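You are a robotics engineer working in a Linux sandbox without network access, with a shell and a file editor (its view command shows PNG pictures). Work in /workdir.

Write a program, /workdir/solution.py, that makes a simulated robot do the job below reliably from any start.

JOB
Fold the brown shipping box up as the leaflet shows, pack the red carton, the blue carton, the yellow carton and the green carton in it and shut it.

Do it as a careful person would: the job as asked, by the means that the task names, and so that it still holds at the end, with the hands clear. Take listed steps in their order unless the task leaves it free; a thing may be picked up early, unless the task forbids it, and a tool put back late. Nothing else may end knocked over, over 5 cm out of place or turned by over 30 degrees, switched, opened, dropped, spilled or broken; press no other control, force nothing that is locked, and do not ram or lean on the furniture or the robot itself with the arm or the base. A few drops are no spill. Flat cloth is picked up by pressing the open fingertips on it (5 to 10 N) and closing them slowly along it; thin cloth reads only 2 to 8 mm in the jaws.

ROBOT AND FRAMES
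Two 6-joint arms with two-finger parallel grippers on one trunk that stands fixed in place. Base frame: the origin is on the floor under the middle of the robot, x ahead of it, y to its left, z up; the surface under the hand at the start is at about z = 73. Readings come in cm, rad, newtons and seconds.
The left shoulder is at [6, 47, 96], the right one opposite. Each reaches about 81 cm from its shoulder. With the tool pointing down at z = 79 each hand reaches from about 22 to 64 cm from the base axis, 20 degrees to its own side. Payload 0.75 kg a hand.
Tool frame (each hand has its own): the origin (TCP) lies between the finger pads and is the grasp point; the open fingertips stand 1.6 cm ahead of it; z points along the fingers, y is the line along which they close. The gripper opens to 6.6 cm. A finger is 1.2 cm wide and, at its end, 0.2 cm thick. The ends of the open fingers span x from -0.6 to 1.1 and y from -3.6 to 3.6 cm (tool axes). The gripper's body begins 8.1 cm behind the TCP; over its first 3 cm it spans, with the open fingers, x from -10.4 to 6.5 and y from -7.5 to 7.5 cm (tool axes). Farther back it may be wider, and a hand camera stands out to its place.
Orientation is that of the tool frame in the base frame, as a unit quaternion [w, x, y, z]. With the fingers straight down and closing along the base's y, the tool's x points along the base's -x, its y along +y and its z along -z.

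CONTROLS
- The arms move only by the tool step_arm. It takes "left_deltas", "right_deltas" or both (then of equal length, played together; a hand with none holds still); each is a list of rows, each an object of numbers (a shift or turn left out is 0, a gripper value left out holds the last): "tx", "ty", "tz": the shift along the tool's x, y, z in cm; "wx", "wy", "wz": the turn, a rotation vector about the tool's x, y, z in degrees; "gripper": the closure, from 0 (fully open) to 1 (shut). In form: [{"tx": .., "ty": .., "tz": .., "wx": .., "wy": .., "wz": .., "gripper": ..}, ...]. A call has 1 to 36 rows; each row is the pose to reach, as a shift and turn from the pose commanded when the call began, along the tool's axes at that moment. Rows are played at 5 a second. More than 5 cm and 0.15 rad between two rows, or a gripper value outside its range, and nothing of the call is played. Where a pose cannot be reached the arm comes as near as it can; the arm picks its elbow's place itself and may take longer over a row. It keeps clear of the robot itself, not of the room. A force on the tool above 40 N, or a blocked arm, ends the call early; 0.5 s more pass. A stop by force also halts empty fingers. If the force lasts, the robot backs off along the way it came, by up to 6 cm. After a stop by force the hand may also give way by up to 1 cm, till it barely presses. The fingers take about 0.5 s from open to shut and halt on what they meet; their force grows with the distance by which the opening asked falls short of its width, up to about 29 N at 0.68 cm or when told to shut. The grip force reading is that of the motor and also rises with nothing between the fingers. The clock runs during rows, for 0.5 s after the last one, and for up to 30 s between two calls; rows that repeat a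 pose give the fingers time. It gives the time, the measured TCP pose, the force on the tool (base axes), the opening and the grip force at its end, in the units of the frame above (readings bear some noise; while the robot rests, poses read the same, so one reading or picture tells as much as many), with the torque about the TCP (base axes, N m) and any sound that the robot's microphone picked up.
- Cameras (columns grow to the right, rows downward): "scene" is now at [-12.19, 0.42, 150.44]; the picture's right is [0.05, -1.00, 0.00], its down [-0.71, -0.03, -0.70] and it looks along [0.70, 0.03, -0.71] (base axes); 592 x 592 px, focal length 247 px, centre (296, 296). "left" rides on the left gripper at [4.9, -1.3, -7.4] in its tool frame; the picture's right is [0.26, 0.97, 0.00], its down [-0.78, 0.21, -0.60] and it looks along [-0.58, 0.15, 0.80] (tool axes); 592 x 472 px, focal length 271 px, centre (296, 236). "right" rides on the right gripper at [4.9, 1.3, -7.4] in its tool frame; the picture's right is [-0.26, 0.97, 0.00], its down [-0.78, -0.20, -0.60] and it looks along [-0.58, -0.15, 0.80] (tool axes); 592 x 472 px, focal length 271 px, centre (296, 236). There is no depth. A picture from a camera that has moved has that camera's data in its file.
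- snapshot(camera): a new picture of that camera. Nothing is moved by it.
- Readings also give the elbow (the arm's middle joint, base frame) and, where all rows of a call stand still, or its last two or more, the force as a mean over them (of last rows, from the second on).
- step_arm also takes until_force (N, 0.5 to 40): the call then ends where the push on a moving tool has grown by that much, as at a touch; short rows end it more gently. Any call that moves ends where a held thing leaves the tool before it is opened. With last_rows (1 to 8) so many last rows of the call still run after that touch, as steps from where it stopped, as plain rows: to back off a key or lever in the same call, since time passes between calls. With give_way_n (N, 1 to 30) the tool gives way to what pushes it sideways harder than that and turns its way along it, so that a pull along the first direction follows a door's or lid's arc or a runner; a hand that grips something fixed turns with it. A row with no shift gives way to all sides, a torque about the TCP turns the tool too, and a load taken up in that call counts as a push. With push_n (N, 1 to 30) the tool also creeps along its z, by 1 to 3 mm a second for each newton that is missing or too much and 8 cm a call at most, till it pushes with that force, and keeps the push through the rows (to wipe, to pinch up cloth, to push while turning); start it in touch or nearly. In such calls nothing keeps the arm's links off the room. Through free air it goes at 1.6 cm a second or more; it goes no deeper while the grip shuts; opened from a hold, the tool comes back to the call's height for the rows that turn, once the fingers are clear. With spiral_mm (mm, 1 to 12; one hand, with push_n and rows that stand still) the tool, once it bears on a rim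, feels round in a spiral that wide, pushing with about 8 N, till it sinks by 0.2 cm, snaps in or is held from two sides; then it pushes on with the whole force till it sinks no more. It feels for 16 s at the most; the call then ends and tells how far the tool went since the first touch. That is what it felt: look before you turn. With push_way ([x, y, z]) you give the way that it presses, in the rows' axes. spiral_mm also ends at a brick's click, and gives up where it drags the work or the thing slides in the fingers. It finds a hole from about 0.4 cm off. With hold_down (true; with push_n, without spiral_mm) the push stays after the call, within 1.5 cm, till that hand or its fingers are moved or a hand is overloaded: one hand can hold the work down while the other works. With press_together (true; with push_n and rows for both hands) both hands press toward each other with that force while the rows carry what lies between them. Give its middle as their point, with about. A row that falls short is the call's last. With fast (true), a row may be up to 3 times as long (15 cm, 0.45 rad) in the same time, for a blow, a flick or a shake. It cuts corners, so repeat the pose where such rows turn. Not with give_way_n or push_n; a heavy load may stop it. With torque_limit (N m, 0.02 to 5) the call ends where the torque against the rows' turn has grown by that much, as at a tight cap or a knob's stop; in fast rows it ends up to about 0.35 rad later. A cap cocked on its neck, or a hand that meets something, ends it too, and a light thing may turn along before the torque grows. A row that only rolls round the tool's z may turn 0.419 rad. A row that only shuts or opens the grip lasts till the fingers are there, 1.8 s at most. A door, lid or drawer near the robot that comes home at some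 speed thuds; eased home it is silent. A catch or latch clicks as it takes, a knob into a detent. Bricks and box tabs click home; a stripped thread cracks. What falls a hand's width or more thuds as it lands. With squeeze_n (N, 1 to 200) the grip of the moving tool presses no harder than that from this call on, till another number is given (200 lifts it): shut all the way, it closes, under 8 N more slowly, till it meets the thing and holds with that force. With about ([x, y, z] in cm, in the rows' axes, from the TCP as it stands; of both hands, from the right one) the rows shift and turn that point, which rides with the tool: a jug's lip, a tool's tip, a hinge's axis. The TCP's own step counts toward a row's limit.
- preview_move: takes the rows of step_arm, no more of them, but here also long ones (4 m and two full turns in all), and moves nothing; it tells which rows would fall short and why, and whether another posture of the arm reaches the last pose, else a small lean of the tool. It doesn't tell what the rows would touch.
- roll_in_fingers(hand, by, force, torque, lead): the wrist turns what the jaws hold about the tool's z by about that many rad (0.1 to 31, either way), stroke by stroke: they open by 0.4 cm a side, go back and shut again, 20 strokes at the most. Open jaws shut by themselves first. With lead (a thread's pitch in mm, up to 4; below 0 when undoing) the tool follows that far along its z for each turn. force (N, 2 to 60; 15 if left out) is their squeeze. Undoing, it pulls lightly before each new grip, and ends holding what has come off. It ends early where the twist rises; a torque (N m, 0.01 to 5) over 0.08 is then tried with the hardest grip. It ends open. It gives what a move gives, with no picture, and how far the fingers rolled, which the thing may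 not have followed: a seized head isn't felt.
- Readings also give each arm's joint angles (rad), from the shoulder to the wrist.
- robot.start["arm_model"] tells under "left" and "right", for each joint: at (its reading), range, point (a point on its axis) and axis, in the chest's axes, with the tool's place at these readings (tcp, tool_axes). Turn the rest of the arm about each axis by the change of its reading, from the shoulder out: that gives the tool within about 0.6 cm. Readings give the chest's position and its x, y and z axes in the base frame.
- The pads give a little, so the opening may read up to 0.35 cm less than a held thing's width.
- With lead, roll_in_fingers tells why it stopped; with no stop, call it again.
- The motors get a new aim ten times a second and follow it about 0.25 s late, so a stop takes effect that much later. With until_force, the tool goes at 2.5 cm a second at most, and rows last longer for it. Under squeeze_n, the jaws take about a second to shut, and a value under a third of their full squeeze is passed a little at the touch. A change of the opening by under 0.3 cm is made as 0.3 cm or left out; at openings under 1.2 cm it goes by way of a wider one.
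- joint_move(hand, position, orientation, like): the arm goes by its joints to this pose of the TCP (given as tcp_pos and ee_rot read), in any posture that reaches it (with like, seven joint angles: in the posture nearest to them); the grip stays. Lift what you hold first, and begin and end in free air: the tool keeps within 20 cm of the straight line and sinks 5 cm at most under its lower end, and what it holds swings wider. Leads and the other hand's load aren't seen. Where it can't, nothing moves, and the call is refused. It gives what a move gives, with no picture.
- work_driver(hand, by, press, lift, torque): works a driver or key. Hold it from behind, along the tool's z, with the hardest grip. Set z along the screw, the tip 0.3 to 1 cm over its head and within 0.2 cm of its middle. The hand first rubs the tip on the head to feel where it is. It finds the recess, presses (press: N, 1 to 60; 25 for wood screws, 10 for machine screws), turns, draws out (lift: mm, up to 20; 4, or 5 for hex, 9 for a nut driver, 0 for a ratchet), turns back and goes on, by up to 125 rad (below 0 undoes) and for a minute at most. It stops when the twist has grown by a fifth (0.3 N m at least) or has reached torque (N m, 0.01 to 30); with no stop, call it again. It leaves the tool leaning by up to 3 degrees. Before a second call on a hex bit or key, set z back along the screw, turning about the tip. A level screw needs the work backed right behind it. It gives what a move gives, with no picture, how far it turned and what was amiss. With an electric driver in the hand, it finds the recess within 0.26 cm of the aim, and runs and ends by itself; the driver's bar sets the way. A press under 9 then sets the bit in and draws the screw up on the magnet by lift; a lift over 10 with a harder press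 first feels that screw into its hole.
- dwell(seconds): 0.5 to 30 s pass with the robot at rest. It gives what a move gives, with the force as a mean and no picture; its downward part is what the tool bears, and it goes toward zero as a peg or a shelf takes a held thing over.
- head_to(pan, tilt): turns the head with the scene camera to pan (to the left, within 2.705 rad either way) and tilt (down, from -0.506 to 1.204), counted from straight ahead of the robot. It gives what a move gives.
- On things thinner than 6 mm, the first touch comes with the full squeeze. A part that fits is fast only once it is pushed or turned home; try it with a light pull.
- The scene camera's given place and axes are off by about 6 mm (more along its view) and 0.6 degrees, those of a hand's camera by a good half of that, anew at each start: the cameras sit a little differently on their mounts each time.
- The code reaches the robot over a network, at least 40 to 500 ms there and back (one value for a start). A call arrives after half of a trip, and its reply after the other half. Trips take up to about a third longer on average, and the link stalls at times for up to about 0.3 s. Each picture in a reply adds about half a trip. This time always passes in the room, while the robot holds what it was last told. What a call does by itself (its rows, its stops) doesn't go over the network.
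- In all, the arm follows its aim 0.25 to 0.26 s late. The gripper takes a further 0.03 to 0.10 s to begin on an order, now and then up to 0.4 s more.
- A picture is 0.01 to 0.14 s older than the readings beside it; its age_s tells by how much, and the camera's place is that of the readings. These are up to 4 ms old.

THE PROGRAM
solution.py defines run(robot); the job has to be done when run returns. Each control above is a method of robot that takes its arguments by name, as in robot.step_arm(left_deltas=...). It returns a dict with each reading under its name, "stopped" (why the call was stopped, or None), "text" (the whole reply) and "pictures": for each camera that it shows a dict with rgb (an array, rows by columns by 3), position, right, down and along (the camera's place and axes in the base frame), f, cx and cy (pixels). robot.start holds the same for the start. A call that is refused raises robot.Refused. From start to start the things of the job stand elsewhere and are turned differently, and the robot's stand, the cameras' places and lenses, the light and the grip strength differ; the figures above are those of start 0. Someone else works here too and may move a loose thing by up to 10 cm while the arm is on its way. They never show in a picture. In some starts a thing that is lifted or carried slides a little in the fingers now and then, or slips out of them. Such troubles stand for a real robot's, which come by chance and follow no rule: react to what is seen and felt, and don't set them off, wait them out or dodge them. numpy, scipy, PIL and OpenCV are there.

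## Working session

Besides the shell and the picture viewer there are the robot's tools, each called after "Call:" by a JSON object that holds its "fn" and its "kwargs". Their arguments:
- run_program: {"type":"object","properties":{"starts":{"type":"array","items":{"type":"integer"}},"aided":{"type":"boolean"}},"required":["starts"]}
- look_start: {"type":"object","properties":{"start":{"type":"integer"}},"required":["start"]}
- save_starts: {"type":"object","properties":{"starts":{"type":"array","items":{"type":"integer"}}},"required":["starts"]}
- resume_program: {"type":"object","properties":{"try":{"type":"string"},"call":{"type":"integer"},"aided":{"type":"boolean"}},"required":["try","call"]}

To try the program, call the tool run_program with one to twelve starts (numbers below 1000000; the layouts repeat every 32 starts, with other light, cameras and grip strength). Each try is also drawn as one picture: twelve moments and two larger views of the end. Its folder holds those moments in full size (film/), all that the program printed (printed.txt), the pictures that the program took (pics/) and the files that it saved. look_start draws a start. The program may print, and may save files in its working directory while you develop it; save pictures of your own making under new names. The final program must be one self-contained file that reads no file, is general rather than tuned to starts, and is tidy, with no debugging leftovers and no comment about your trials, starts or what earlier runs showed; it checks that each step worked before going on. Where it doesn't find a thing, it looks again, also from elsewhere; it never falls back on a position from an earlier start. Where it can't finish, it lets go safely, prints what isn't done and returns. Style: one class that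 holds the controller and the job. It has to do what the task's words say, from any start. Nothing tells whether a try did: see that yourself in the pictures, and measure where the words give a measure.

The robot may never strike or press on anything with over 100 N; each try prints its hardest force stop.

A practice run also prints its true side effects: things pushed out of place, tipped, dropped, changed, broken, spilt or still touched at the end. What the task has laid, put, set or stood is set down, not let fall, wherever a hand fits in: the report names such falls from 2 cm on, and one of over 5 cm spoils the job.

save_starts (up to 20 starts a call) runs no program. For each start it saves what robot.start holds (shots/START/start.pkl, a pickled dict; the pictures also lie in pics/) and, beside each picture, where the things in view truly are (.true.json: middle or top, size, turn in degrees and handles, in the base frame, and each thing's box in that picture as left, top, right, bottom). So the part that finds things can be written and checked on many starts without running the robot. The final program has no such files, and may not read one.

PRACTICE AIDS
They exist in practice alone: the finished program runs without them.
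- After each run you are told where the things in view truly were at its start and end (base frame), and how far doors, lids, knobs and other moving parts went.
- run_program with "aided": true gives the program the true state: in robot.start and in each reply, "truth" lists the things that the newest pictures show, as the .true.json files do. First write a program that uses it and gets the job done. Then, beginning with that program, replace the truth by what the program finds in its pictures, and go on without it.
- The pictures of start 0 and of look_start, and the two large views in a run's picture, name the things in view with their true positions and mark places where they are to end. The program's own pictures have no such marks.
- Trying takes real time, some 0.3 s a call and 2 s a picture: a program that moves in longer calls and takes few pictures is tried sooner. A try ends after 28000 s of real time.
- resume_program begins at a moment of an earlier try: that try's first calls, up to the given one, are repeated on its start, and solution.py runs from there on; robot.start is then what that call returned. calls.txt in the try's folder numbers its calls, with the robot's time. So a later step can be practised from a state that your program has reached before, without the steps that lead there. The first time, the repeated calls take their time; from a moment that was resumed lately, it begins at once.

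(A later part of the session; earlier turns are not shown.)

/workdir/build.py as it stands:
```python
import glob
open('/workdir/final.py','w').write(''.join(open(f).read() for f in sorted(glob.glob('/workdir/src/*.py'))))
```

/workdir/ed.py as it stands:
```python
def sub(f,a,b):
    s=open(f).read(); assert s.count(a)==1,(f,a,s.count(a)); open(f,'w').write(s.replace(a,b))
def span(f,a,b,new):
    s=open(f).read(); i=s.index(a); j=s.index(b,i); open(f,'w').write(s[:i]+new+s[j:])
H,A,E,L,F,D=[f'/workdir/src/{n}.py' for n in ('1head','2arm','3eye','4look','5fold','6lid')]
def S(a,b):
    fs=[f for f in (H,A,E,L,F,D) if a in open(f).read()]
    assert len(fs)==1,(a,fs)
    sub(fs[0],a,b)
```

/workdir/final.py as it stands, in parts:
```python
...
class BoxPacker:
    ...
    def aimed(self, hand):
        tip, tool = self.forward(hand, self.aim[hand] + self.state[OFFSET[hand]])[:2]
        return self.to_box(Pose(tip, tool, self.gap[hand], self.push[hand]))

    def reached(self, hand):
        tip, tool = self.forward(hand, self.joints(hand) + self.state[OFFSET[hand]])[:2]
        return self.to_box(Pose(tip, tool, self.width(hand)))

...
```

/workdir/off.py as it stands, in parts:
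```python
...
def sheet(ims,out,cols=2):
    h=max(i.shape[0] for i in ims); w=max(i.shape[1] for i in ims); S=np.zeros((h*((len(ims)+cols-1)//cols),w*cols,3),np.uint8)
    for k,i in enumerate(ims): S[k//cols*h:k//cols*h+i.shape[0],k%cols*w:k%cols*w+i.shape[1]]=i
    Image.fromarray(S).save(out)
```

```bash
cd /workdir; python3 - <<'E'
from ed import *
S('''        return self.reached(hand).tip[2] > self.aimed(hand).tip[2] + 0.5 and self.reading[hand + "_contact_force"][2] > 9
''','''        short = self.reached(hand).tip[2] - self.aimed(hand).tip[2]
        return short > 0.5 and self.reading[hand + "_contact_force"][2] > 9
''')
E
python3 build.py; awk 'length>120' final.py; timeout 300 python3 dry2.py 0.03 3 12 2 | tail; sed -n 880,1010p final.py
```

```text
The box is folded, packed and shut.
3 calls 570 rows 4345 21s [0. 0. 0. 0. 0. 0. 0. 0. 0. 0. 0. 0.]
The box is folded, packed and shut.
12 calls 557 rows 4365 20s [0. 0. 0. 0. 0. 0. 0. 0. 0. 0. 0. 0.]
The box is folded, packed and shut.
2 calls 538 rows 4212 27s [0. 0. 0. 0. 0. 0. 0. 0. 0. 0. 0. 0.]
        """Chooses how to go about a way, travels to its first pose and checks from there that the box has stayed."""
        option = self.choose(hand, way, options, enough, neighbour)
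        self.travel(hand, way(option)[0])
        for camera in (hand, "scene"):
            self.loosen(PLACE, (0.12, 0.12, 0.3))
            fit = self.match_box(self.snap(camera), self.state.copy())
            if fit.conflict > 8 + 0.28 * fit.support:
                raise RuntimeError("the box is not where it was")
            self.accept(fit)
            if fit.support >= 20:
                break
        return option

    def find_blank(self, shot):
        """Finds the flat blank anywhere on the table, with its lid to either side."""
        found = []
        for self.mirror in (1, -1):
            self.state[PLACE] = 42, 0, 180
            found.append((*self.search(shot, self.state, 28, range(-88, 89, 4)), self.mirror))
        _, self.state, self.mirror = max(found, key=lambda result: result[0])
        self.fore, self.rear = HANDS[::self.mirror]
        fit = self.match_box(shot, self.state.copy())
        if self.is_sound(fit):
            self.accept(fit)
        return self.is_sound(fit)

    def look_round(self, hand):
        """Feeds the filter with views of the flat blank from several postures, and tells how many were of use."""
        own, used = self.own_side(hand), 0
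        middle = 7 * Y + 8 * own
        for target, eye, toward in ((0 * X, 36 * Z, X), (0 * X, 4 * own + 34 * Z, -X),
                                    (6 * own, 6 * own + 27 * Z, -own), (-4 * X, 5 * X + 16 * own + 27 * Z, own),
                                    (4 * X, -10 * X + 9 * own + 28 * Z, X), (0 * X, 10 * X + 28 * Z, -X + own)):
            self.take_view(hand, middle + target, middle + eye, (toward,))
            shot = self.snap(hand)
            self.match_fingers(shot)
            fit = self.match_box(shot, self.search(shot, self.state, 8, range(-9, 10, 3))[1])
            if self.is_sound(fit):
                self.accept(fit)
                used += 1
        self.park(hand)
        return used

    def calibrate(self):
        """Learns the errors of both arms and all cameras from the flat blank, and again if it was moved meanwhile."""
        for hand in HANDS:
            self.park(hand)
        for _ in range(3):
            self.state, self.spread = np.zeros(len(FIRST_DOUBT)), np.diag(FIRST_DOUBT ** 2)
            for hand in HANDS:
                self.match_fingers(self.develop(hand, self.robot.start["pictures"][hand]))
            before = self.snap("scene")
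            if not self.find_blank(before) and not any(self.find_blank(self.snap(hand)) for hand in HANDS):
                raise RuntimeError("the flat box is not seen")
            if all(self.look_round(hand) >= 3 for hand in HANDS) and all(
                    self.is_sound(self.match_box(shot, self.state.copy())) for shot in (before, self.snap("scene"))):
                return
        raise RuntimeError("the views of the flat box do not agree")

    # Looking for the cartons

    @staticmethod
    def blobs(shot, name):
        """Outlines of the patches that have a carton's colour, taken more and less strictly, and with their glare.

        Each comes with a weight for its misfit: sunlight turns card pale yellow too, so such a patch must fit better.
        """
        (red, green, blue), level = shot.rgb.transpose(2, 0, 1), shot.rgb.max(2)
        warmth = (red - blue) * np.interp(level, (230, 250), (0.6, 1))
        colour, least = {"red": (np.minimum(red - green, red - 2 * green + blue), (12, 24, 39, 55, 60, 51, 50)),
                         "blue": (blue - np.maximum(red, green), (7, 14, 22, 31, 36, 33, 33)),
                         "yellow": (np.minimum(2 * green - red - blue, warmth), (8, 16, 26, 37, 44, 42, 25)),
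                         "green": (np.minimum(green - red, green - blue + 4), (12, 22, 30, 34, 31, 26, 25))}[name]
        strength = colour / np.interp(level, (20, 60, 110, 165, 200, 235, 252), least)
        glare = (shot.rgb.sum(2) > 660) & (shot.card > -0.3)
        kernel = np.ones((3, 3) if shot.name == "scene" else (7, 7))
        for mask in (*(strength > share for share in (1.2, 1, 0.85, 0.72)), (strength > 1) | glare):
            mask = cv2.morphologyEx(mask.astype(np.uint8), cv2.MORPH_CLOSE, kernel)
            for contour in cv2.findContours(mask, cv2.RETR_EXTERNAL, cv2.CHAIN_APPROX_NONE)[0]:
                x, y, columns, rows = cv2.boundingRect(contour)
                patch = np.s_[y:y + rows, x:x + columns]
                if len(contour) >= 12 and np.mean(strength[patch] > 1) > 0.08:
                    pale = name == "yellow" and np.median(blue[patch][mask[patch] > 0]) > 165
                    rim = contour + np.array([[-0.4, 0], [0.4, 0], [0, -0.4], [0, 0.4]])
                    yield cv2.convexHull(rim.reshape(-1, 2).astype(np.float32)), 2 if pale else 1

    def spot_carton(self, shot, name):
        """The best match of a carton in a picture, as (overlap, (x, y, yaw) in the base frame)."""
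        view, (length, width, height) = self.view(shot, self.state), CARTONS[name]
        corners = prism(whole([(length / 2, -width / 2), (length / 2, width / 2)]), height)
        best = 0, None
        for blob, weight in self.blobs(shot, name):
            ray = view.axes @ [*((blob.min(0) + blob.max(0))[0] / 2 - shot.centre) / shot.f, 1]
            x, y, _ = view.place + ray * (TABLE + height / 2 - view.place[2]) / min(ray[2], -0.01)

            def mismatch(place, blob=blob):
                outline = cv2.convexHull(view.project(corners @ about(Z, 20 * place[2]).T + [*place[:2], TABLE])
                                         .astype(np.float32))
                shared = cv2.intersectConvexConvex(outline, blob)[0]
                return 1 - shared / (cv2.contourArea(outline) + cv2.contourArea(blob) - shared)

            if not (15 < x < 78 and abs(y) < 68):
                continue
            guess = min((np.array([x, y, yaw / 20]) for yaw in range(0, 180, 15)), key=mismatch)
            if mismatch(guess) < 0.6:
                result = minimize(mismatch, guess, method="Nelder-Mead", options=dict(
                    initial_simplex=guess + 0.4 * np.eye(4, 3), xatol=0.02, fatol=0.002))
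                if 1 - weight * result.fun > best[0]:
                    best = 1 - weight * result.fun, result.x * [1, 1, 20]
        return best

    def note_cartons(self, shot, names, least=0.72):
        """Notes the places of those cartons that a picture shows, and gives their names."""
        matches = {name: self.spot_carton(shot, name) for name in names}
        seen = {name: place for name, (overlap, place) in matches.items() if overlap > least}
        self.cartons.update(seen)
        return set(seen)

    def find_cartons(self, names):
        missing = set(names) - self.note_cartons(self.snap("scene"), names)
        for x, y in ((42, 34), (56, 28), (32, 42), (40, 12), (56, 44)):
            for hand in HANDS:
                if missing and hand not in self.holding:
                    target = self.to_box(Pose(np.array([x, y if hand == "left" else -y, TABLE]), np.eye(3))).tip
                    self.take_view(hand, target, target + 34 * Z + (x - 40) / 2 * X, (X, -X))
                    missing -= self.note_cartons(self.snap(hand), missing, 0.66)
                    self.park(hand)
        if missing:
            raise RuntimeError(f"the {missing.pop()} carton is not seen")

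    # Steps that are checked and repeated
```

```bash
cd /workdir; grep -c . runs/093_start145/calls.txt; python3 - <<'E'
import re
for r in ['145','142']:
    L=[l.split() for l in open(f'runs/093_start{r}/calls.txt')]
    print(r,[ (l[0],l[1]) for l in L if 'dwell' in l[3] or 'joint' in l[3]])
E
ls runs/093_start145/pics | grep png | tr '\n' ' ' | sed 's/.png//g'
```

```text
632
145 [('1', '1.0'), ('3', '5.1'), ('129', '323.0'), ('143', '359.8'), ('251', '622.8'), ('262', '654.4'), ('292', '729.3'), ('303', '761.0'), ('335', '826.8'), ('360', '882.3'), ('368', '896.0'), ('391', '941.5'), ('399', '954.6'), ('420', '1008.7'), ('628', '1486.7')]
142 [('1', '0.9'), ('3', '4.8'), ('85', '197.4'), ('87', '201.2'), ('225', '519.4'), ('240', '557.0'), ('261', '604.8'), ('272', '635.6'), ('302', '708.2'), ('313', '739.0'), ('345', '801.5'), ('396', '916.0'), ('604', '1368.5')]
000_left 000_right 000_scene 006_scene 009_left 012_left 015_left 018_left 021_left 024_left 028_right 031_right 034_right 037_right 040_right 043_right 045_scene 046_scene 047_scene 049_right 052_right 063_right 068_left 071_right 082_scene 084_left 088_right 090_left 109_left 111_left 113_left 124_left 127_left 132_left 135_right 145_scene 147_left 149_left 162_left 164_left 174_left 178_right 187_left 189_left 198_left 202_right 210_left 214_right 218_left 228_left 230_left 232_left 243_left 245_left 247_left 258_left 260_left 270_left 273_right 282_left 285_right 289_left 298_left 301_left 310_left 317_right 326_left 329_left 333_right 342_right 345_right 354_right 361_right 369_left 372_right 378_left 390_left 393_right 398_left 419_left 422_scene 424_left 427_right 431_left 452_left 455_left 458_left 464_right 466_right 476_right 479_right 482_right 488_right 491_right 495_right 502_right 505_right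 507_right 515_right 517_right 521_right 530_right 532_right 534_right 544_right 550_left 559_left 562_left 564_scene 565_scene 567_left 576_left 578_scene 580_left 589_left 591_scene 593_right 602_right 604_scene 606_right 615_right 618_left 620_scene 622_left 628_right 631_right 639_left 650_scene 652_left 655_left 664_left 667_left 670_left 685_scene 687_left 
```

```bash
cd /workdir; python3 - <<'E'
from off import *
r='runs/093_start145/pics/'
ims=[]
for n in ['378_left','390_left','393_right','398_left','419_left','422_scene','424_left','452_left']:
    im=np.array(Image.open(r+n+'.png').convert('RGB'))
    if 'scene' in n: im=cv2.resize(im[220:410,190:428],(592,472))
    im=im[:472,:592].copy(); cv2.putText(im,n,(5,24),0,.9,(255,0,255),2); ims.append(cv2.resize(im,(444,354)))
sheet(ims,'v.png',4)
E
sed -n '/def crease_front/,/self.locked = /p' final.py
```

```text
    def crease_front(self):
        self.bring(FRONT_SPOT)
        self.let_go(*HANDS)
        self.grip_near_wall(3, lambda grip: [swung(grip, 32.2 * Y, -X, 5)])
        self.expect("front", 0, 0.5)
        self.fork_up(self.fore, np.array([3, -HALF_WIDTH, CARD / 2]), 10, 32.2, 4.5, 1.3, 92, 56)
        self.expect("front", 45)
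        self.let_go(self.rear)
        self.survey(self.fore, "front", y=-4)

    def roll_front(self):
        """Stands the front wall up and rolls its inner half over the ears between the jaws.

        The inner finger raises a wall that is still straight, the outer one a wall that has sprung open again.
        """
        hand, at = self.fore, partial(jaw, np.array([0, -HALF_WIDTH, CARD / 2]), -Y, X)

        def rolling(style, dip, tilt):
            (c, s), (ct, st) = cos_sin(dip), cos_sin(min(90, dip + 90))
            x, z = 0.7 * st + 3.1 * c + CARD / 2 * s, 4.8 + 0.7 * ct - 3.1 * s + CARD / 2 * c
            gap = 5.9 if dip < 0 else (x + np.interp(dip, (0, 25, 45), (0.85, 0.45, 0.25))) / cos_sin(tilt)[0]
            return at(style, -x, z, tilt, gap, np.interp(dip, (-90, -30, 25), (0, 6, 9)),
                      np.interp(dip, (-30, 25), (4, 0)), finger=-1)

        def way(style):
            stations = (-90, -42), (-60, -42), (-30, -38), (0, -30), (25, -20), (45, -12), (65, -4)
            angles = [cos_sin(angle) for angle in np.linspace(max(31, self.angle("front") - 12), 84, 4)]
            if self.angle("inner") < 30:
                poses = [at(style, 8.5 * c + 0.3, 8.5 * s, -42, 5.9, finger=-1) for c, s in angles]
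            else:
                poses, stations = [at(style, 3.4 * c - 0.1, 3.4 * s, -42, JAW) for c, s in angles], stations[4:]
            return [moved(poses[0], -2 * Y + 2 * Z), moved(poses[0], -2 * Y), *poses,
                    *(rolling(style, *station) for station in stations)]

        def clamp(tilt, gap):
            return at(style, 0.15, 1.65, tilt, gap, squeeze=JAW)

        self.bring(FRONT_SPOT, 1.5)
        self.hold_down(self.rear, 3, 2)
        style = self.approach(hand, lambda style: way(style)[:-2], styles(0, 15))
        poses = way(style)
        self.go(hand, *poses[:6], step=1)
        self.expect_front(52, 51, 63)
        self.clicks = 0
        self.go(hand, *poses[6:], step=0.4)
        self.go(hand, at(style, 0.15, 1.65, 4, 2.4), step=0.4)
        self.go(hand, clamp(4, 2), clamp(4, 2))
        if self.width(hand) > 1.3:
            self.go(hand, *(clamp(*pair) for pair in ((-2, 1.8), (-8, 1.5), (-14, 1.3), (-7, 1.1))), swing=0.04)
        self.go(hand, clamp(0, 1), clamp(0, 1), swing=0.04)
        if self.width(hand) < 0.55:
            self.expect_front(50, 0, 0)
            raise RuntimeError("the inner wall is not between the jaws")
        self.expect_front(90, 80, 100)
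        self.let_go(self.rear)

    def expect_front(self, *angles):
        for name, angle in zip(("front", "top", "inner"), angles):
            self.expect(name, angle, 1)

    def seat_tabs(self):
        """Slides the jaws down the rolled wall, which draws its tabs into the slots so that it stays rolled."""
        grip = pressed(self.aimed(self.fore), 0)
        self.go(self.fore, grip._replace(gap=1.6))
        self.go(self.fore, grip)
        self.go(self.fore, grip, grip, *[pressed(moved(grip, -0.9 * Z), 16)] * 3, step=0.5, squeeze_n=12)
        self.release(self.fore)

    def press_front(self):
        """Pushes the inner wall's tabs home."""
        def way(style):
            pose = posed(np.array([0, -7.7, 5.15]), -Z, -Y, style, 5)
            return [moved(pose, 5 * Z), moved(pose, 0.5 * Z), *[pressed(pose, 27)] * 3, pose, moved(pose, 4 * Z)]

        self.go(self.fore, *way(self.approach(self.fore, way, styles(0, 15))), step=0.8)

    def close_front(self):
        def step():
            if self.angle("front") < 30:
                return self.crease_front()
            if self.angle("front") > 80:
                self.hold_front(self.state[PLACE].copy())
            else:
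                if self.angle("top") > 60:
                    self.expect_front(self.angle("front"), 51, 63)
                self.roll_front()
            self.seat_tabs()
            self.press_front()
            self.expect_front(90, 88, 92)
            self.survey(self.fore, "front")

        self.until("rolling the front wall", lambda: self.angle("front") > 82 and self.clicks, step, "front", tries=7)
        self.locked = (*SIDE_WALLS, *EARS, "front", "top", "inner")
```

View /workdir/v.png

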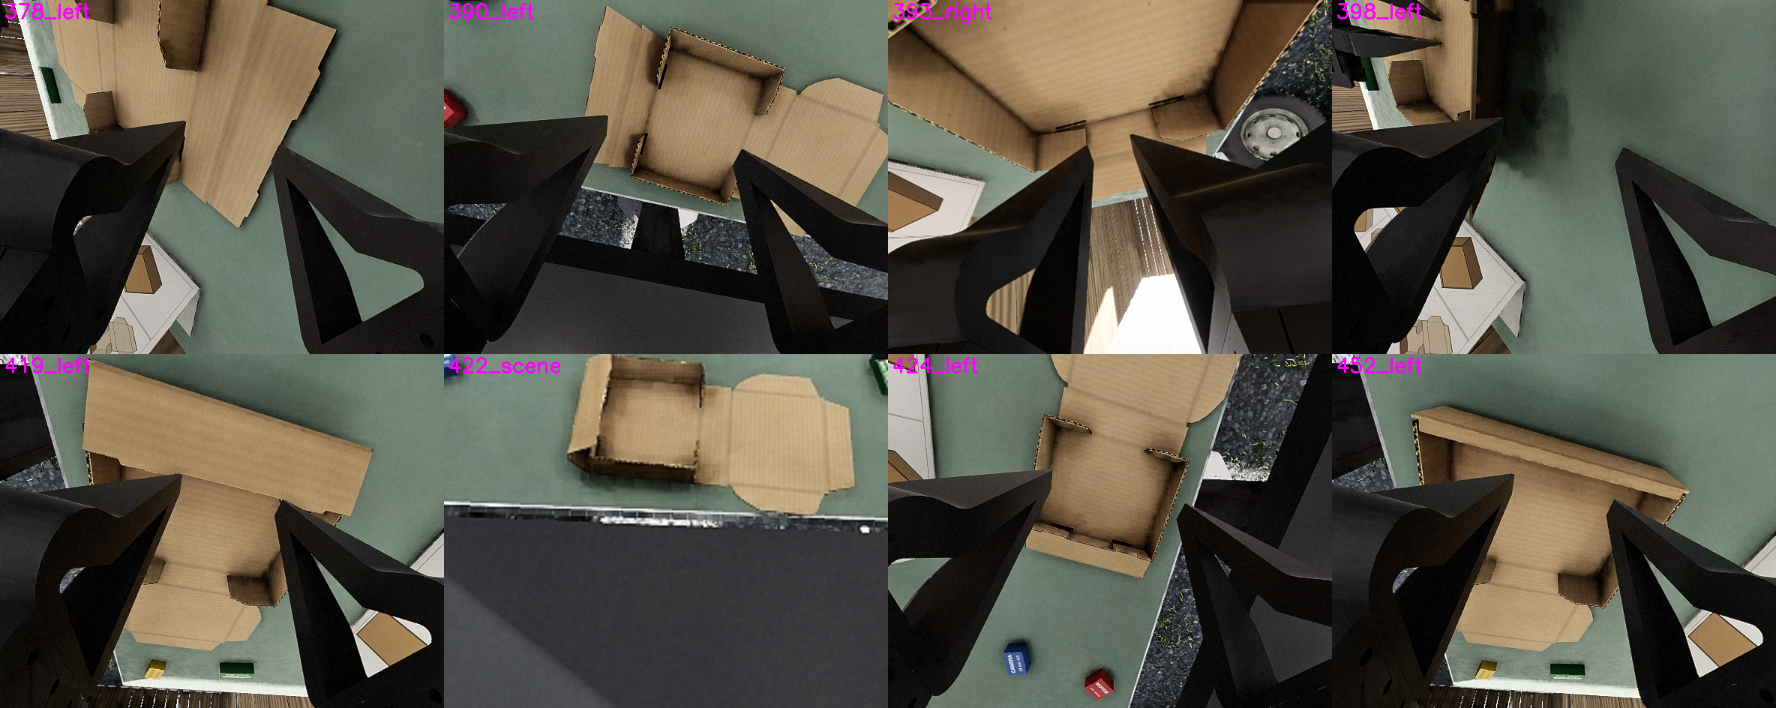

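```bash
cd /workdir; cp final.py solution.py; cp final.py final_098.py; python3 -c "import solution"
```

```text
(no output)
```

Call:
{"fn": "run_program", "kwargs": {"starts": [131,160,162,164,165,170,176,185,168,175,188,191]}}

```text
start 131: the program ran to its end; ended at 1686 s after 668 calls; force stops 0; side effects: none; picture: runs/098_start131/film.png
truly, at the start (base frame, cm): brown shipping box middle [44.2, 9.6, 73.1], turned 146.0 degrees; red carton middle [28.1, 25.9, 74.2], turned 93.0 degrees; brown shipping box inside top [44.1, 9.5, 73.3], turned 146.0 degrees; blue carton middle [33.9, 35.0, 74.2], turned -121.0 degrees; yellow carton middle [31.0, -33.3, 73.9], turned 157.0 degrees; green carton middle [53.1, -13.5, 74.1], turned 34.0 degrees; brown shipping box right front ear middle [40.1, 25.2, 73.1], turned to -0.0 degrees (shut 90.0, open 0.0); brown shipping box right side middle [34.2, 16.3, 73.1], turned to 0.0 degrees (shut 90.0, open 0.0); brown shipping box front wall middle [50.1, 18.4, 73.1], turned to -0.0 degrees (shut 90.0, open 0.0); brown shipping box wall top middle [51.6, 20.7, 73.1], turned to -0.0 degrees (shut 90.0, open 0.0); brown shipping box inner wall middle [53.1, 22.9, 73.1], turned to 0.0 degrees (shut 90.0, open 0.0); brown shipping box right back ear middle [28.3, 7.6, 73.1], turned to 0.0 degrees (shut 90.0, open 0.0); brown shipping box lid middle [32.7, -7.5, 73.1], turned to 0.0 degrees (shut 90.0, open 0.0); brown shipping box right lid wing middle [23.4, -1.7, 73.1], turned to 0.0 degrees (shut 90.0, open 0.0); brown shipping box lid flap middle [27.4, -15.5, 73.1], turned to 0.0 degrees (shut 90.0, open 0.0); brown shipping box back wall middle [38.3, 0.8, 73.1], turned to -0.0 degrees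 (shut 90.0, open 0.0)
truly, at the end (base frame, cm): brown shipping box middle [39.5, 15.2, 73.1], turned -178.0 degrees; brown shipping box inside top [39.5, 15.0, 73.3], turned -178.0 degrees; brown shipping box wall top middle [39.3, 23.0, 78.0], turned to 89.3 degrees (shut 90.0, open 0.0); brown shipping box front wall middle [39.3, 23.4, 75.6], turned to 89.4 degrees (shut 90.0, open 0.0); brown shipping box inner wall middle [39.3, 22.6, 75.6], turned to 89.9 degrees (shut 90.0, open 0.0); brown shipping box lid flap middle [39.3, 22.3, 75.3], turned to 86.7 degrees (shut 90.0, open 0.0); brown shipping box right side middle [29.9, 14.8, 75.6], turned to 89.5 degrees (shut 90.0, open 0.0); brown shipping box right lid wing middle [30.5, 14.5, 75.8], turned to 94.3 degrees (shut 90.0, open 0.0); brown shipping box lid middle [39.6, 14.6, 77.6], turned to 93.3 degrees (shut 90.0, open 0.0); brown shipping box left side middle [49.2, 15.5, 75.6], turned to 89.5 degrees (shut 90.0, open 0.0); brown shipping box back wall middle [39.8, 7.0, 75.6], turned to 89.2 degrees (shut 90.0, open 0.0)
truly, parts that move: brown shipping box right front ear turns from 90 (shut) to 0 (open) degrees: -0 at the start, -31.8 to 154 on the way, 89.6 at the end; brown shipping box right side turns from 90 (shut) to 0 (open) degrees: 0 at the start, 0 to 149 on the way, 89.5 at the end; brown shipping box front wall turns from 90 (shut) to 0 (open) degrees: -0 at the start, -0.1 to 90.5 on the way, 89.4 at the end; brown shipping box wall top turns from 90 (shut) to 0 (open) degrees: -0 at the start, -0 to 97.5 on the way, 89.3 at the end; brown shipping box inner wall turns from 90 (shut) to 0 (open) degrees: 0 at the start, 0 to 109.7 on the way, 89.9 at the end; brown shipping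 box right back ear turns from 90 (shut) to 0 (open) degrees: 0 at the start, -32.3 to 154.2 on the way, 90 at the end; brown shipping box lid turns from 90 (shut) to 0 (open) degrees: 0 at the start, -1.9 to 93.3 on the way, 93.3 at the end; brown shipping box right lid wing turns from 90 (shut) to 0 (open) degrees: 0 at the start, 0 to 167.2 on the way, 94.3 at the end
The box is folded, packed and shut.

start 160: the program ran to its end; ended at 1598 s after 637 calls; force stops 0; side effects: none; picture: runs/098_start160/film.png
truly, at the start (base frame, cm): brown shipping box middle [43.1, 3.1, 73.1], turned 161.0 degrees; red carton middle [51.0, 33.5, 74.2], turned -124.0 degrees; brown shipping box inside top [43.1, 3.0, 73.3], turned 161.0 degrees; blue carton middle [40.9, 43.4, 74.2], turned 110.0 degrees; yellow carton middle [37.6, -35.3, 73.9], turned 110.0 degrees; green carton middle [61.9, -40.6, 74.1], turned -74.0 degrees; brown shipping box right front ear middle [35.3, 17.2, 73.1], turned to -0.0 degrees (shut 90.0, open 0.0); brown shipping box lid middle [36.3, -16.4, 73.1], turned to 0.0 degrees (shut 90.0, open 0.0); brown shipping box right side middle [31.7, 7.1, 73.1], turned to 0.0 degrees (shut 90.0, open 0.0); brown shipping box back wall middle [39.6, -6.9, 73.1], turned to -0.0 degrees (shut 90.0, open 0.0); brown shipping box right lid wing middle [25.8, -13.0, 73.1], turned to 0.0 degrees (shut 90.0, open 0.0); brown shipping box right back ear middle [28.3, -2.8, 73.1], turned to 0.0 degrees (shut 90.0, open 0.0); brown shipping box front wall middle [46.6, 13.1, 73.1], turned to -0.0 degrees (shut 90.0, open 0.0); brown shipping box lid flap middle [33.1, -25.4, 73.1], turned to 0.0 degrees (shut 90.0, open 0.0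); brown shipping box wall top middle [47.5, 15.7, 73.1], turned to -0.0 degrees (shut 90.0, open 0.0); brown shipping box inner wall middle [48.4, 18.2, 73.1], turned to -0.0 degrees (shut 90.0, open 0.0)
truly, at the end (base frame, cm): brown shipping box middle [39.9, 15.1, 73.1], turned -178.0 degrees; brown shipping box inside top [39.9, 14.9, 73.3], turned -178.0 degrees; brown shipping box wall top middle [39.5, 23.0, 78.0], turned to 89.5 degrees (shut 90.0, open 0.0); brown shipping box front wall middle [39.5, 23.3, 75.6], turned to 89.4 degrees (shut 90.0, open 0.0); brown shipping box inner wall middle [39.6, 22.6, 75.6], turned to 89.6 degrees (shut 90.0, open 0.0); brown shipping box lid flap middle [39.6, 22.2, 75.3], turned to 87.1 degrees (shut 90.0, open 0.0); brown shipping box right side middle [30.2, 14.7, 75.6], turned to 89.5 degrees (shut 90.0, open 0.0); brown shipping box right lid wing middle [30.9, 14.4, 75.8], turned to 94.6 degrees (shut 90.0, open 0.0); brown shipping box lid middle [39.9, 14.6, 77.6], turned to 93.0 degrees (shut 90.0, open 0.0); brown shipping box left side middle [49.5, 15.5, 75.6], turned to 89.5 degrees (shut 90.0, open 0.0); brown shipping box back wall middle [40.2, 6.9, 75.6], turned to 89.5 degrees (shut 90.0, open 0.0)
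truly, parts that move: brown shipping box right front ear turns from 90 (shut) to 0 (open) degrees: -0 at the start, -30.2 to 153.7 on the way, 89.6 at the end; brown shipping box lid turns from 90 (shut) to 0 (open) degrees: 0 at the start, -2 to 93 on the way, 93 at the end; brown shipping box right side turns from 90 (shut) to 0 (open) degrees: 0 at the start, 0 to 148.7 on the way, 89.5 at the end; brown shipping box back wall turns from 90 (shut) to 0 (open) degrees: -0 at the start, -1.3 to 90.5 on the way, 89.5 at the end; brown shipping box right lid wing turns from 90 (shut) to 0 (open) degrees: 0 at the start, 0 to 170.1 on the way, 94.6 at the end; brown shipping box right back ear turns from 90 (shut) to 0 (open) degrees: 0 at the start, -30.6 to 154 on the way, 89.5 at the end; brown shipping box front wall turns from 90 (shut) to 0 (open) degrees: -0 at the start, -0.1 to 90.5 on the way, 89.4 at the end; brown shipping box lid flap turns from 90 (shut) to 0 (open) degrees: 0 at the start, 0 to 101.7 on the way, 87.1 at the end
The box is folded, packed and shut.

start 162: the program ran to its end; ended at 1434 s after 643 calls; force stops 0; side effects: none; picture: runs/098_start162/film.png
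truly, at the start (base frame, cm): brown shipping box middle [41.2, -0.4, 73.1], turned 175.0 degrees; red carton middle [39.7, 38.1, 74.2], turned 145.0 degrees; brown shipping box inside top [41.1, -0.6, 73.3], turned 175.0 degrees; blue carton middle [62.9, 21.7, 74.2], turned 85.0 degrees; yellow carton middle [52.1, -37.3, 73.9], turned 4.0 degrees; green carton middle [48.8, -50.7, 74.1], turned 116.0 degrees; brown shipping box right back ear middle [28.2, -9.8, 73.1], turned to 0.0 degrees (shut 90.0, open 0.0); brown shipping box right lid wing middle [28.2, -20.2, 73.1], turned to 0.0 degrees (shut 90.0, open 0.0); brown shipping box back wall middle [40.2, -11.0, 73.1], turned to -0.0 degrees (shut 90.0, open 0.0); brown shipping box lid middle [39.2, -21.0, 73.1], turned to 0.0 degrees (shut 90.0, open 0.0); brown shipping box right front ear middle [30.1, 11.4, 73.1], turned to -0.0 degrees (shut 90.0, open 0.0); brown shipping box front wall middle [42.1, 10.1, 73.1], turned to -0.0 degrees (shut 90.0, open 0.0); brown shipping box right side middle [29.1, 0.7, 73.1], turned to 0.0 degrees (shut 90.0, open 0.0); brown shipping box wall top middle [42.4, 12.8, 73.1], turned to -0.0 degrees (shut 90.0, open 0.0); brown shipping box inner wall middle [42.6, 15.5, 73.1], turned to 0.0 degrees (shut 90.0, open 0.0); brown shipping box lid flap middle [38.3, -30.5, 73.1], turned to 0.0 degrees (shut 90.0, open 0.0)
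truly, at the end (base frame, cm): brown shipping box middle [39.8, 15.0, 73.1], turned -178.0 degrees; brown shipping box inside top [39.8, 14.8, 73.3], turned -178.0 degrees; brown shipping box wall top middle [39.5, 22.9, 78.0], turned to 89.7 degrees (shut 90.0, open 0.0); brown shipping box front wall middle [39.5, 23.2, 75.6], turned to 89.4 degrees (shut 90.0, open 0.0); brown shipping box inner wall middle [39.6, 22.5, 75.6], turned to 89.4 degrees (shut 90.0, open 0.0); brown shipping box lid flap middle [39.6, 22.1, 75.3], turned to 88.1 degrees (shut 90.0, open 0.0); brown shipping box right side middle [30.2, 14.7, 75.6], turned to 89.4 degrees (shut 90.0, open 0.0); brown shipping box right lid wing middle [30.7, 14.4, 75.8], turned to 93.4 degrees (shut 90.0, open 0.0); brown shipping box lid middle [39.8, 14.5, 77.6], turned to 92.2 degrees (shut 90.0, open 0.0); brown shipping box left side middle [49.5, 15.3, 75.6], turned to 89.4 degrees (shut 90.0, open 0.0); brown shipping box back wall middle [40.1, 6.9, 75.6], turned to 90.2 degrees (shut 90.0, open 0.0)
truly, parts that move: brown shipping box right back ear turns from 90 (shut) to 0 (open) degrees: 0 at the start, -34.2 to 154 on the way, 89.7 at the end; brown shipping box right lid wing turns from 90 (shut) to 0 (open) degrees: 0 at the start, 0 to 169.2 on the way, 93.4 at the end; brown shipping box back wall turns from 90 (shut) to 0 (open) degrees: -0 at the start, -0.7 to 90.5 on the way, 90.2 at the end; brown shipping box lid turns from 90 (shut) to 0 (open) degrees: 0 at the start, -0.3 to 92.2 on the way, 92.2 at the end; brown shipping box right front ear turns from 90 (shut) to 0 (open) degrees: -0 at the start, -33.7 to 153.8 on the way, 89.6 at the end; brown shipping box front wall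 turns from 90 (shut) to 0 (open) degrees: -0 at the start, -0.1 to 90.5 on the way, 89.4 at the end; brown shipping box right side turns from 90 (shut) to 0 (open) degrees: 0 at the start, 0 to 149.6 on the way, 89.4 at the end; brown shipping box wall top turns from 90 (shut) to 0 (open) degrees: -0 at the start, -0 to 97.3 on the way, 89.7 at the end
The box is folded, packed and shut.

start 164: the program ran to its end; ended at 1573 s after 712 calls; force stops 0; side effects: none; picture: runs/098_start164/film.png
truly, at the start (base frame, cm): brown shipping box middle [41.6, 16.4, 73.1], turned 162.0 degrees; red carton middle [66.5, 36.0, 74.2], turned 97.0 degrees; brown shipping box inside top [41.6, 16.2, 73.3], turned 162.0 degrees; blue carton middle [62.5, 48.6, 74.2], turned -124.0 degrees; yellow carton middle [61.6, -26.4, 73.9], turned -39.0 degrees; green carton middle [40.8, -24.0, 74.1], turned -104.0 degrees; brown shipping box right lid wing middle [24.7, -0.1, 73.1], turned to 0.0 degrees (shut 90.0, open 0.0); brown shipping box lid flap middle [32.3, -12.4, 73.1], turned to 0.0 degrees (shut 90.0, open 0.0); brown shipping box lid middle [35.3, -3.2, 73.1], turned to 0.0 degrees (shut 90.0, open 0.0); brown shipping box back wall middle [38.4, 6.3, 73.1], turned to -0.0 degrees (shut 90.0, open 0.0); brown shipping box right back ear middle [26.9, 10.1, 73.1], turned to 0.0 degrees (shut 90.0, open 0.0); brown shipping box left lid wing middle [45.7, -6.9, 73.1], turned to 0.0 degrees (shut 90.0, open 0.0); brown shipping box front wall middle [44.9, 26.5, 73.1], turned to -0.0 degrees (shut 90.0, open 0.0); brown shipping box wall top middle [45.7, 29.1, 73.1], turned to -0.0 degrees (shut 90.0, open 0.0); brown shipping box inner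 wall middle [46.5, 31.6, 73.1], turned to 0.0 degrees (shut 90.0, open 0.0); brown shipping box right front ear middle [33.5, 30.3, 73.1], turned to -0.0 degrees (shut 90.0, open 0.0)
truly, at the end (base frame, cm): brown shipping box middle [39.3, 15.3, 73.1], turned -178.0 degrees; brown shipping box inside top [39.3, 15.1, 73.3], turned -178.0 degrees; brown shipping box wall top middle [39.0, 23.1, 78.0], turned to 89.3 degrees (shut 90.0, open 0.0); brown shipping box front wall middle [39.0, 23.4, 75.6], turned to 89.4 degrees (shut 90.0, open 0.0); brown shipping box inner wall middle [39.0, 22.7, 75.6], turned to 89.8 degrees (shut 90.0, open 0.0); brown shipping box lid flap middle [39.1, 22.3, 75.4], turned to 85.7 degrees (shut 90.0, open 0.0); brown shipping box right side middle [29.6, 14.9, 75.6], turned to 89.6 degrees (shut 90.0, open 0.0); brown shipping box right lid wing middle [30.2, 14.5, 75.8], turned to 92.5 degrees (shut 90.0, open 0.0); brown shipping box lid middle [39.3, 14.6, 77.6], turned to 94.1 degrees (shut 90.0, open 0.0); brown shipping box left side middle [49.0, 15.6, 75.6], turned to 89.6 degrees (shut 90.0, open 0.0); brown shipping box back wall middle [39.6, 7.0, 75.6], turned to 88.2 degrees (shut 90.0, open 0.0)
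truly, parts that move: brown shipping box right lid wing turns from 90 (shut) to 0 (open) degrees: 0 at the start, 0 to 165.2 on the way, 92.5 at the end; brown shipping box lid flap turns from 90 (shut) to 0 (open) degrees: 0 at the start, 0 to 98.2 on the way, 85.7 at the end; brown shipping box lid turns from 90 (shut) to 0 (open) degrees: 0 at the start, -1.9 to 94.1 on the way, 94.1 at the end; brown shipping box back wall turns from 90 (shut) to 0 (open) degrees: -0 at the start, -0.7 to 90.5 on the way, 88.2 at the end; brown shipping box right back ear turns from 90 (shut) to 0 (open) degrees: 0 at the start, -26 to 153.9 on the way, 90.5 at the end; brown shipping box left lid wing turns from 90 (shut) to 0 (open) degrees: 0 at the start, 0 to 169.4 on the way, 94.8 at the end; brown shipping box front wall turns from 90 (shut) to 0 (open) degrees: -0 at the start, -0.1 to 90.5 on the way, 89.4 at the end; brown shipping box wall top turns from 90 (shut) to 0 (open) degrees: -0 at the start, -0 to 97.7 on the way, 89.3 at the end
The box is folded, packed and shut.

start 165: the program ran to its end; ended at 1559 s after 659 calls; force stops 0; side effects: none; picture: runs/098_start165/film.png
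truly, at the start (base frame, cm): brown shipping box middle [39.6, 15.7, 73.1], turned 150.0 degrees; red carton middle [44.5, 42.2, 74.2], turned 179.0 degrees; brown shipping box inside top [39.5, 15.6, 73.3], turned 150.0 degrees; blue carton middle [28.8, 42.1, 74.2], turned -91.0 degrees; yellow carton middle [39.1, -36.4, 73.9], turned 158.0 degrees; green carton middle [57.2, -17.5, 74.1], turned 138.0 degrees; brown shipping box lid middle [29.3, -2.1, 73.1], turned to 0.0 degrees (shut 90.0, open 0.0); brown shipping box lid flap middle [24.5, -10.5, 73.1], turned to 0.0 degrees (shut 90.0, open 0.0); brown shipping box left lid wing middle [38.7, -7.9, 73.1], turned to 0.0 degrees (shut 90.0, open 0.0); brown shipping box right lid wing middle [19.5, 3.1, 73.1], turned to 0.0 degrees (shut 90.0, open 0.0); brown shipping box back wall middle [34.3, 6.6, 73.1], turned to -0.0 degrees (shut 90.0, open 0.0); brown shipping box left back ear middle [44.8, 0.6, 73.1], turned to 0.0 degrees (shut 90.0, open 0.0); brown shipping box right back ear middle [23.9, 12.6, 73.1], turned to 0.0 degrees (shut 90.0, open 0.0); brown shipping box right front ear middle [34.5, 31.1, 73.1], turned to -0.0 degrees (shut 90.0, open 0.0); brown shipping box front wall middle [44.9, 24.9, 73.1], turned to -0.0 degrees (shut 90.0, open 0.0); brown shipping box right side middle [29.1, 21.8, 73.1], turned to 0.0 degrees (shut 90.0, open 0.0)
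truly, at the end (base frame, cm): brown shipping box middle [39.6, 15.5, 73.1], turned -177.0 degrees; brown shipping box inside top [39.6, 15.3, 73.3], turned -177.0 degrees; brown shipping box wall top middle [39.2, 23.3, 78.0], turned to 88.5 degrees (shut 90.0, open 0.0); brown shipping box front wall middle [39.2, 23.7, 75.6], turned to 89.4 degrees (shut 90.0, open 0.0); brown shipping box inner wall middle [39.2, 22.9, 75.6], turned to 90.7 degrees (shut 90.0, open 0.0); brown shipping box lid flap middle [39.2, 22.5, 75.3], turned to 85.9 degrees (shut 90.0, open 0.0); brown shipping box right side middle [30.0, 15.0, 75.6], turned to 89.6 degrees (shut 90.0, open 0.0); brown shipping box right lid wing middle [30.6, 14.6, 75.8], turned to 93.4 degrees (shut 90.0, open 0.0); brown shipping box lid middle [39.6, 14.9, 77.6], turned to 94.0 degrees (shut 90.0, open 0.0); brown shipping box left side middle [49.3, 16.0, 75.6], turned to 89.5 degrees (shut 90.0, open 0.0); brown shipping box back wall middle [40.0, 7.3, 75.6], turned to 88.5 degrees (shut 90.0, open 0.0)
truly, parts that move: brown shipping box lid turns from 90 (shut) to 0 (open) degrees: 0 at the start, -0.7 to 94 on the way, 94 at the end; brown shipping box lid flap turns from 90 (shut) to 0 (open) degrees: 0 at the start, 0 to 100.7 on the way, 85.9 at the end; brown shipping box left lid wing turns from 90 (shut) to 0 (open) degrees: 0 at the start, 0 to 166.9 on the way, 92.9 at the end; brown shipping box right lid wing turns from 90 (shut) to 0 (open) degrees: 0 at the start, 0 to 167.7 on the way, 93.4 at the end; brown shipping box back wall turns from 90 (shut) to 0 (open) degrees: -0 at the start, -0.7 to 90.5 on the way, 88.5 at the end; brown shipping box left back ear turns from 90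 (shut) to 0 (open) degrees: 0 at the start, -27.8 to 150.3 on the way, 89.5 at the end; brown shipping box right back ear turns from 90 (shut) to 0 (open) degrees: 0 at the start, -32.7 to 154.3 on the way, 89.5 at the end; brown shipping box right front ear turns from 90 (shut) to 0 (open) degrees: -0 at the start, -32.3 to 154 on the way, 89.6 at the end
The box is folded, packed and shut.

start 170: the program ran to its end; ended at 1632 s after 688 calls; force stops 1, the hardest at 40 N; side effects: none; picture: runs/098_start170/film.png
truly, at the start (base frame, cm): brown shipping box middle [42.4, 10.7, 73.1], turned 146.0 degrees; red carton middle [34.3, 38.6, 74.2], turned 138.0 degrees; brown shipping box inside top [42.3, 10.6, 73.3], turned 146.0 degrees; blue carton middle [52.8, 44.8, 74.2], turned -143.0 degrees; yellow carton middle [54.6, -25.9, 73.9], turned 74.0 degrees; green carton middle [45.8, -20.8, 74.1], turned -176.0 degrees; brown shipping box lid middle [30.8, -6.3, 73.1], turned to -0.0 degrees (shut 90.0, open 0.0); brown shipping box left lid wing middle [39.8, -12.8, 73.1], turned to 0.0 degrees (shut 90.0, open 0.0); brown shipping box lid flap middle [25.4, -14.3, 73.1], turned to 0.0 degrees (shut 90.0, open 0.0); brown shipping box back wall middle [36.4, 2.0, 73.1], turned to -0.0 degrees (shut 90.0, open 0.0); brown shipping box left back ear middle [46.4, -4.7, 73.1], turned to 0.0 degrees (shut 90.0, open 0.0); brown shipping box right lid wing middle [21.5, -0.4, 73.1], turned to 0.0 degrees (shut 90.0, open 0.0); brown shipping box right side middle [32.4, 17.5, 73.1], turned to 0.0 degrees (shut 90.0, open 0.0); brown shipping box right front ear middle [38.4, 26.4, 73.1], turned to -0.0 degrees (shut 90.0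, open 0.0); brown shipping box right back ear middle [26.5, 8.8, 73.1], turned to 0.0 degrees (shut 90.0, open 0.0); brown shipping box front wall middle [48.3, 19.5, 73.1], turned to -0.0 degrees (shut 90.0, open 0.0)
truly, at the end (base frame, cm): brown shipping box middle [39.4, 15.7, 73.1], turned -177.0 degrees; brown shipping box inside top [39.4, 15.5, 73.3], turned -177.0 degrees; brown shipping box wall top middle [39.1, 23.5, 78.0], turned to 88.8 degrees (shut 90.0, open 0.0); brown shipping box front wall middle [39.0, 23.9, 75.6], turned to 89.4 degrees (shut 90.0, open 0.0); brown shipping box inner wall middle [39.1, 23.1, 75.6], turned to 90.4 degrees (shut 90.0, open 0.0); brown shipping box lid flap middle [39.1, 22.7, 75.4], turned to 86.1 degrees (shut 90.0, open 0.0); brown shipping box right side middle [29.8, 15.2, 75.6], turned to 89.5 degrees (shut 90.0, open 0.0); brown shipping box right lid wing middle [30.4, 14.9, 75.8], turned to 95.6 degrees (shut 90.0, open 0.0); brown shipping box lid middle [39.5, 15.1, 77.6], turned to 93.7 degrees (shut 90.0, open 0.0); brown shipping box left side middle [49.1, 16.1, 75.6], turned to 89.5 degrees (shut 90.0, open 0.0); brown shipping box back wall middle [39.8, 7.5, 75.6], turned to 88.5 degrees (shut 90.0, open 0.0)
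truly, parts that move: brown shipping box lid turns from 90 (shut) to 0 (open) degrees: -0 at the start, -0.3 to 93.7 on the way, 93.7 at the end; brown shipping box left lid wing turns from 90 (shut) to 0 (open) degrees: 0 at the start, 0 to 168.8 on the way, 94 at the end; brown shipping box lid flap turns from 90 (shut) to 0 (open) degrees: 0 at the start, 0 to 99.3 on the way, 86.1 at the end; brown shipping box back wall turns from 90 (shut) to 0 (open) degrees: -0 at the start, -1.1 to 90.5 on the way, 88.5 at the end; brown shipping box left back ear turns from 90 (shut) to 0 (open) degrees: 0 at the start, -26.2 to 151.4 on the way, 89.5 at the end; brown shipping box right lid wing turns from 90 (shut) to 0 (open) degrees: 0 at the start, 0 to 165.7 on the way, 95.6 at the end; brown shipping box right side turns from 90 (shut) to 0 (open) degrees: 0 at the start, 0 to 146 on the way, 89.5 at the end; brown shipping box right front ear turns from 90 (shut) to 0 (open) degrees: -0 at the start, -24.2 to 153.7 on the way, 89.6 at the end
raising the near wall: stopped in row 8 (left hand): the force on the tool passed its limit at 40 N (the readings are from after the stop); the commanded pose is now the measured one
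The box is folded, packed and shut.

start 176: the program ran to its end; ended at 1609 s after 628 calls; force stops 0; side effects: none; picture: runs/098_start176/film.png
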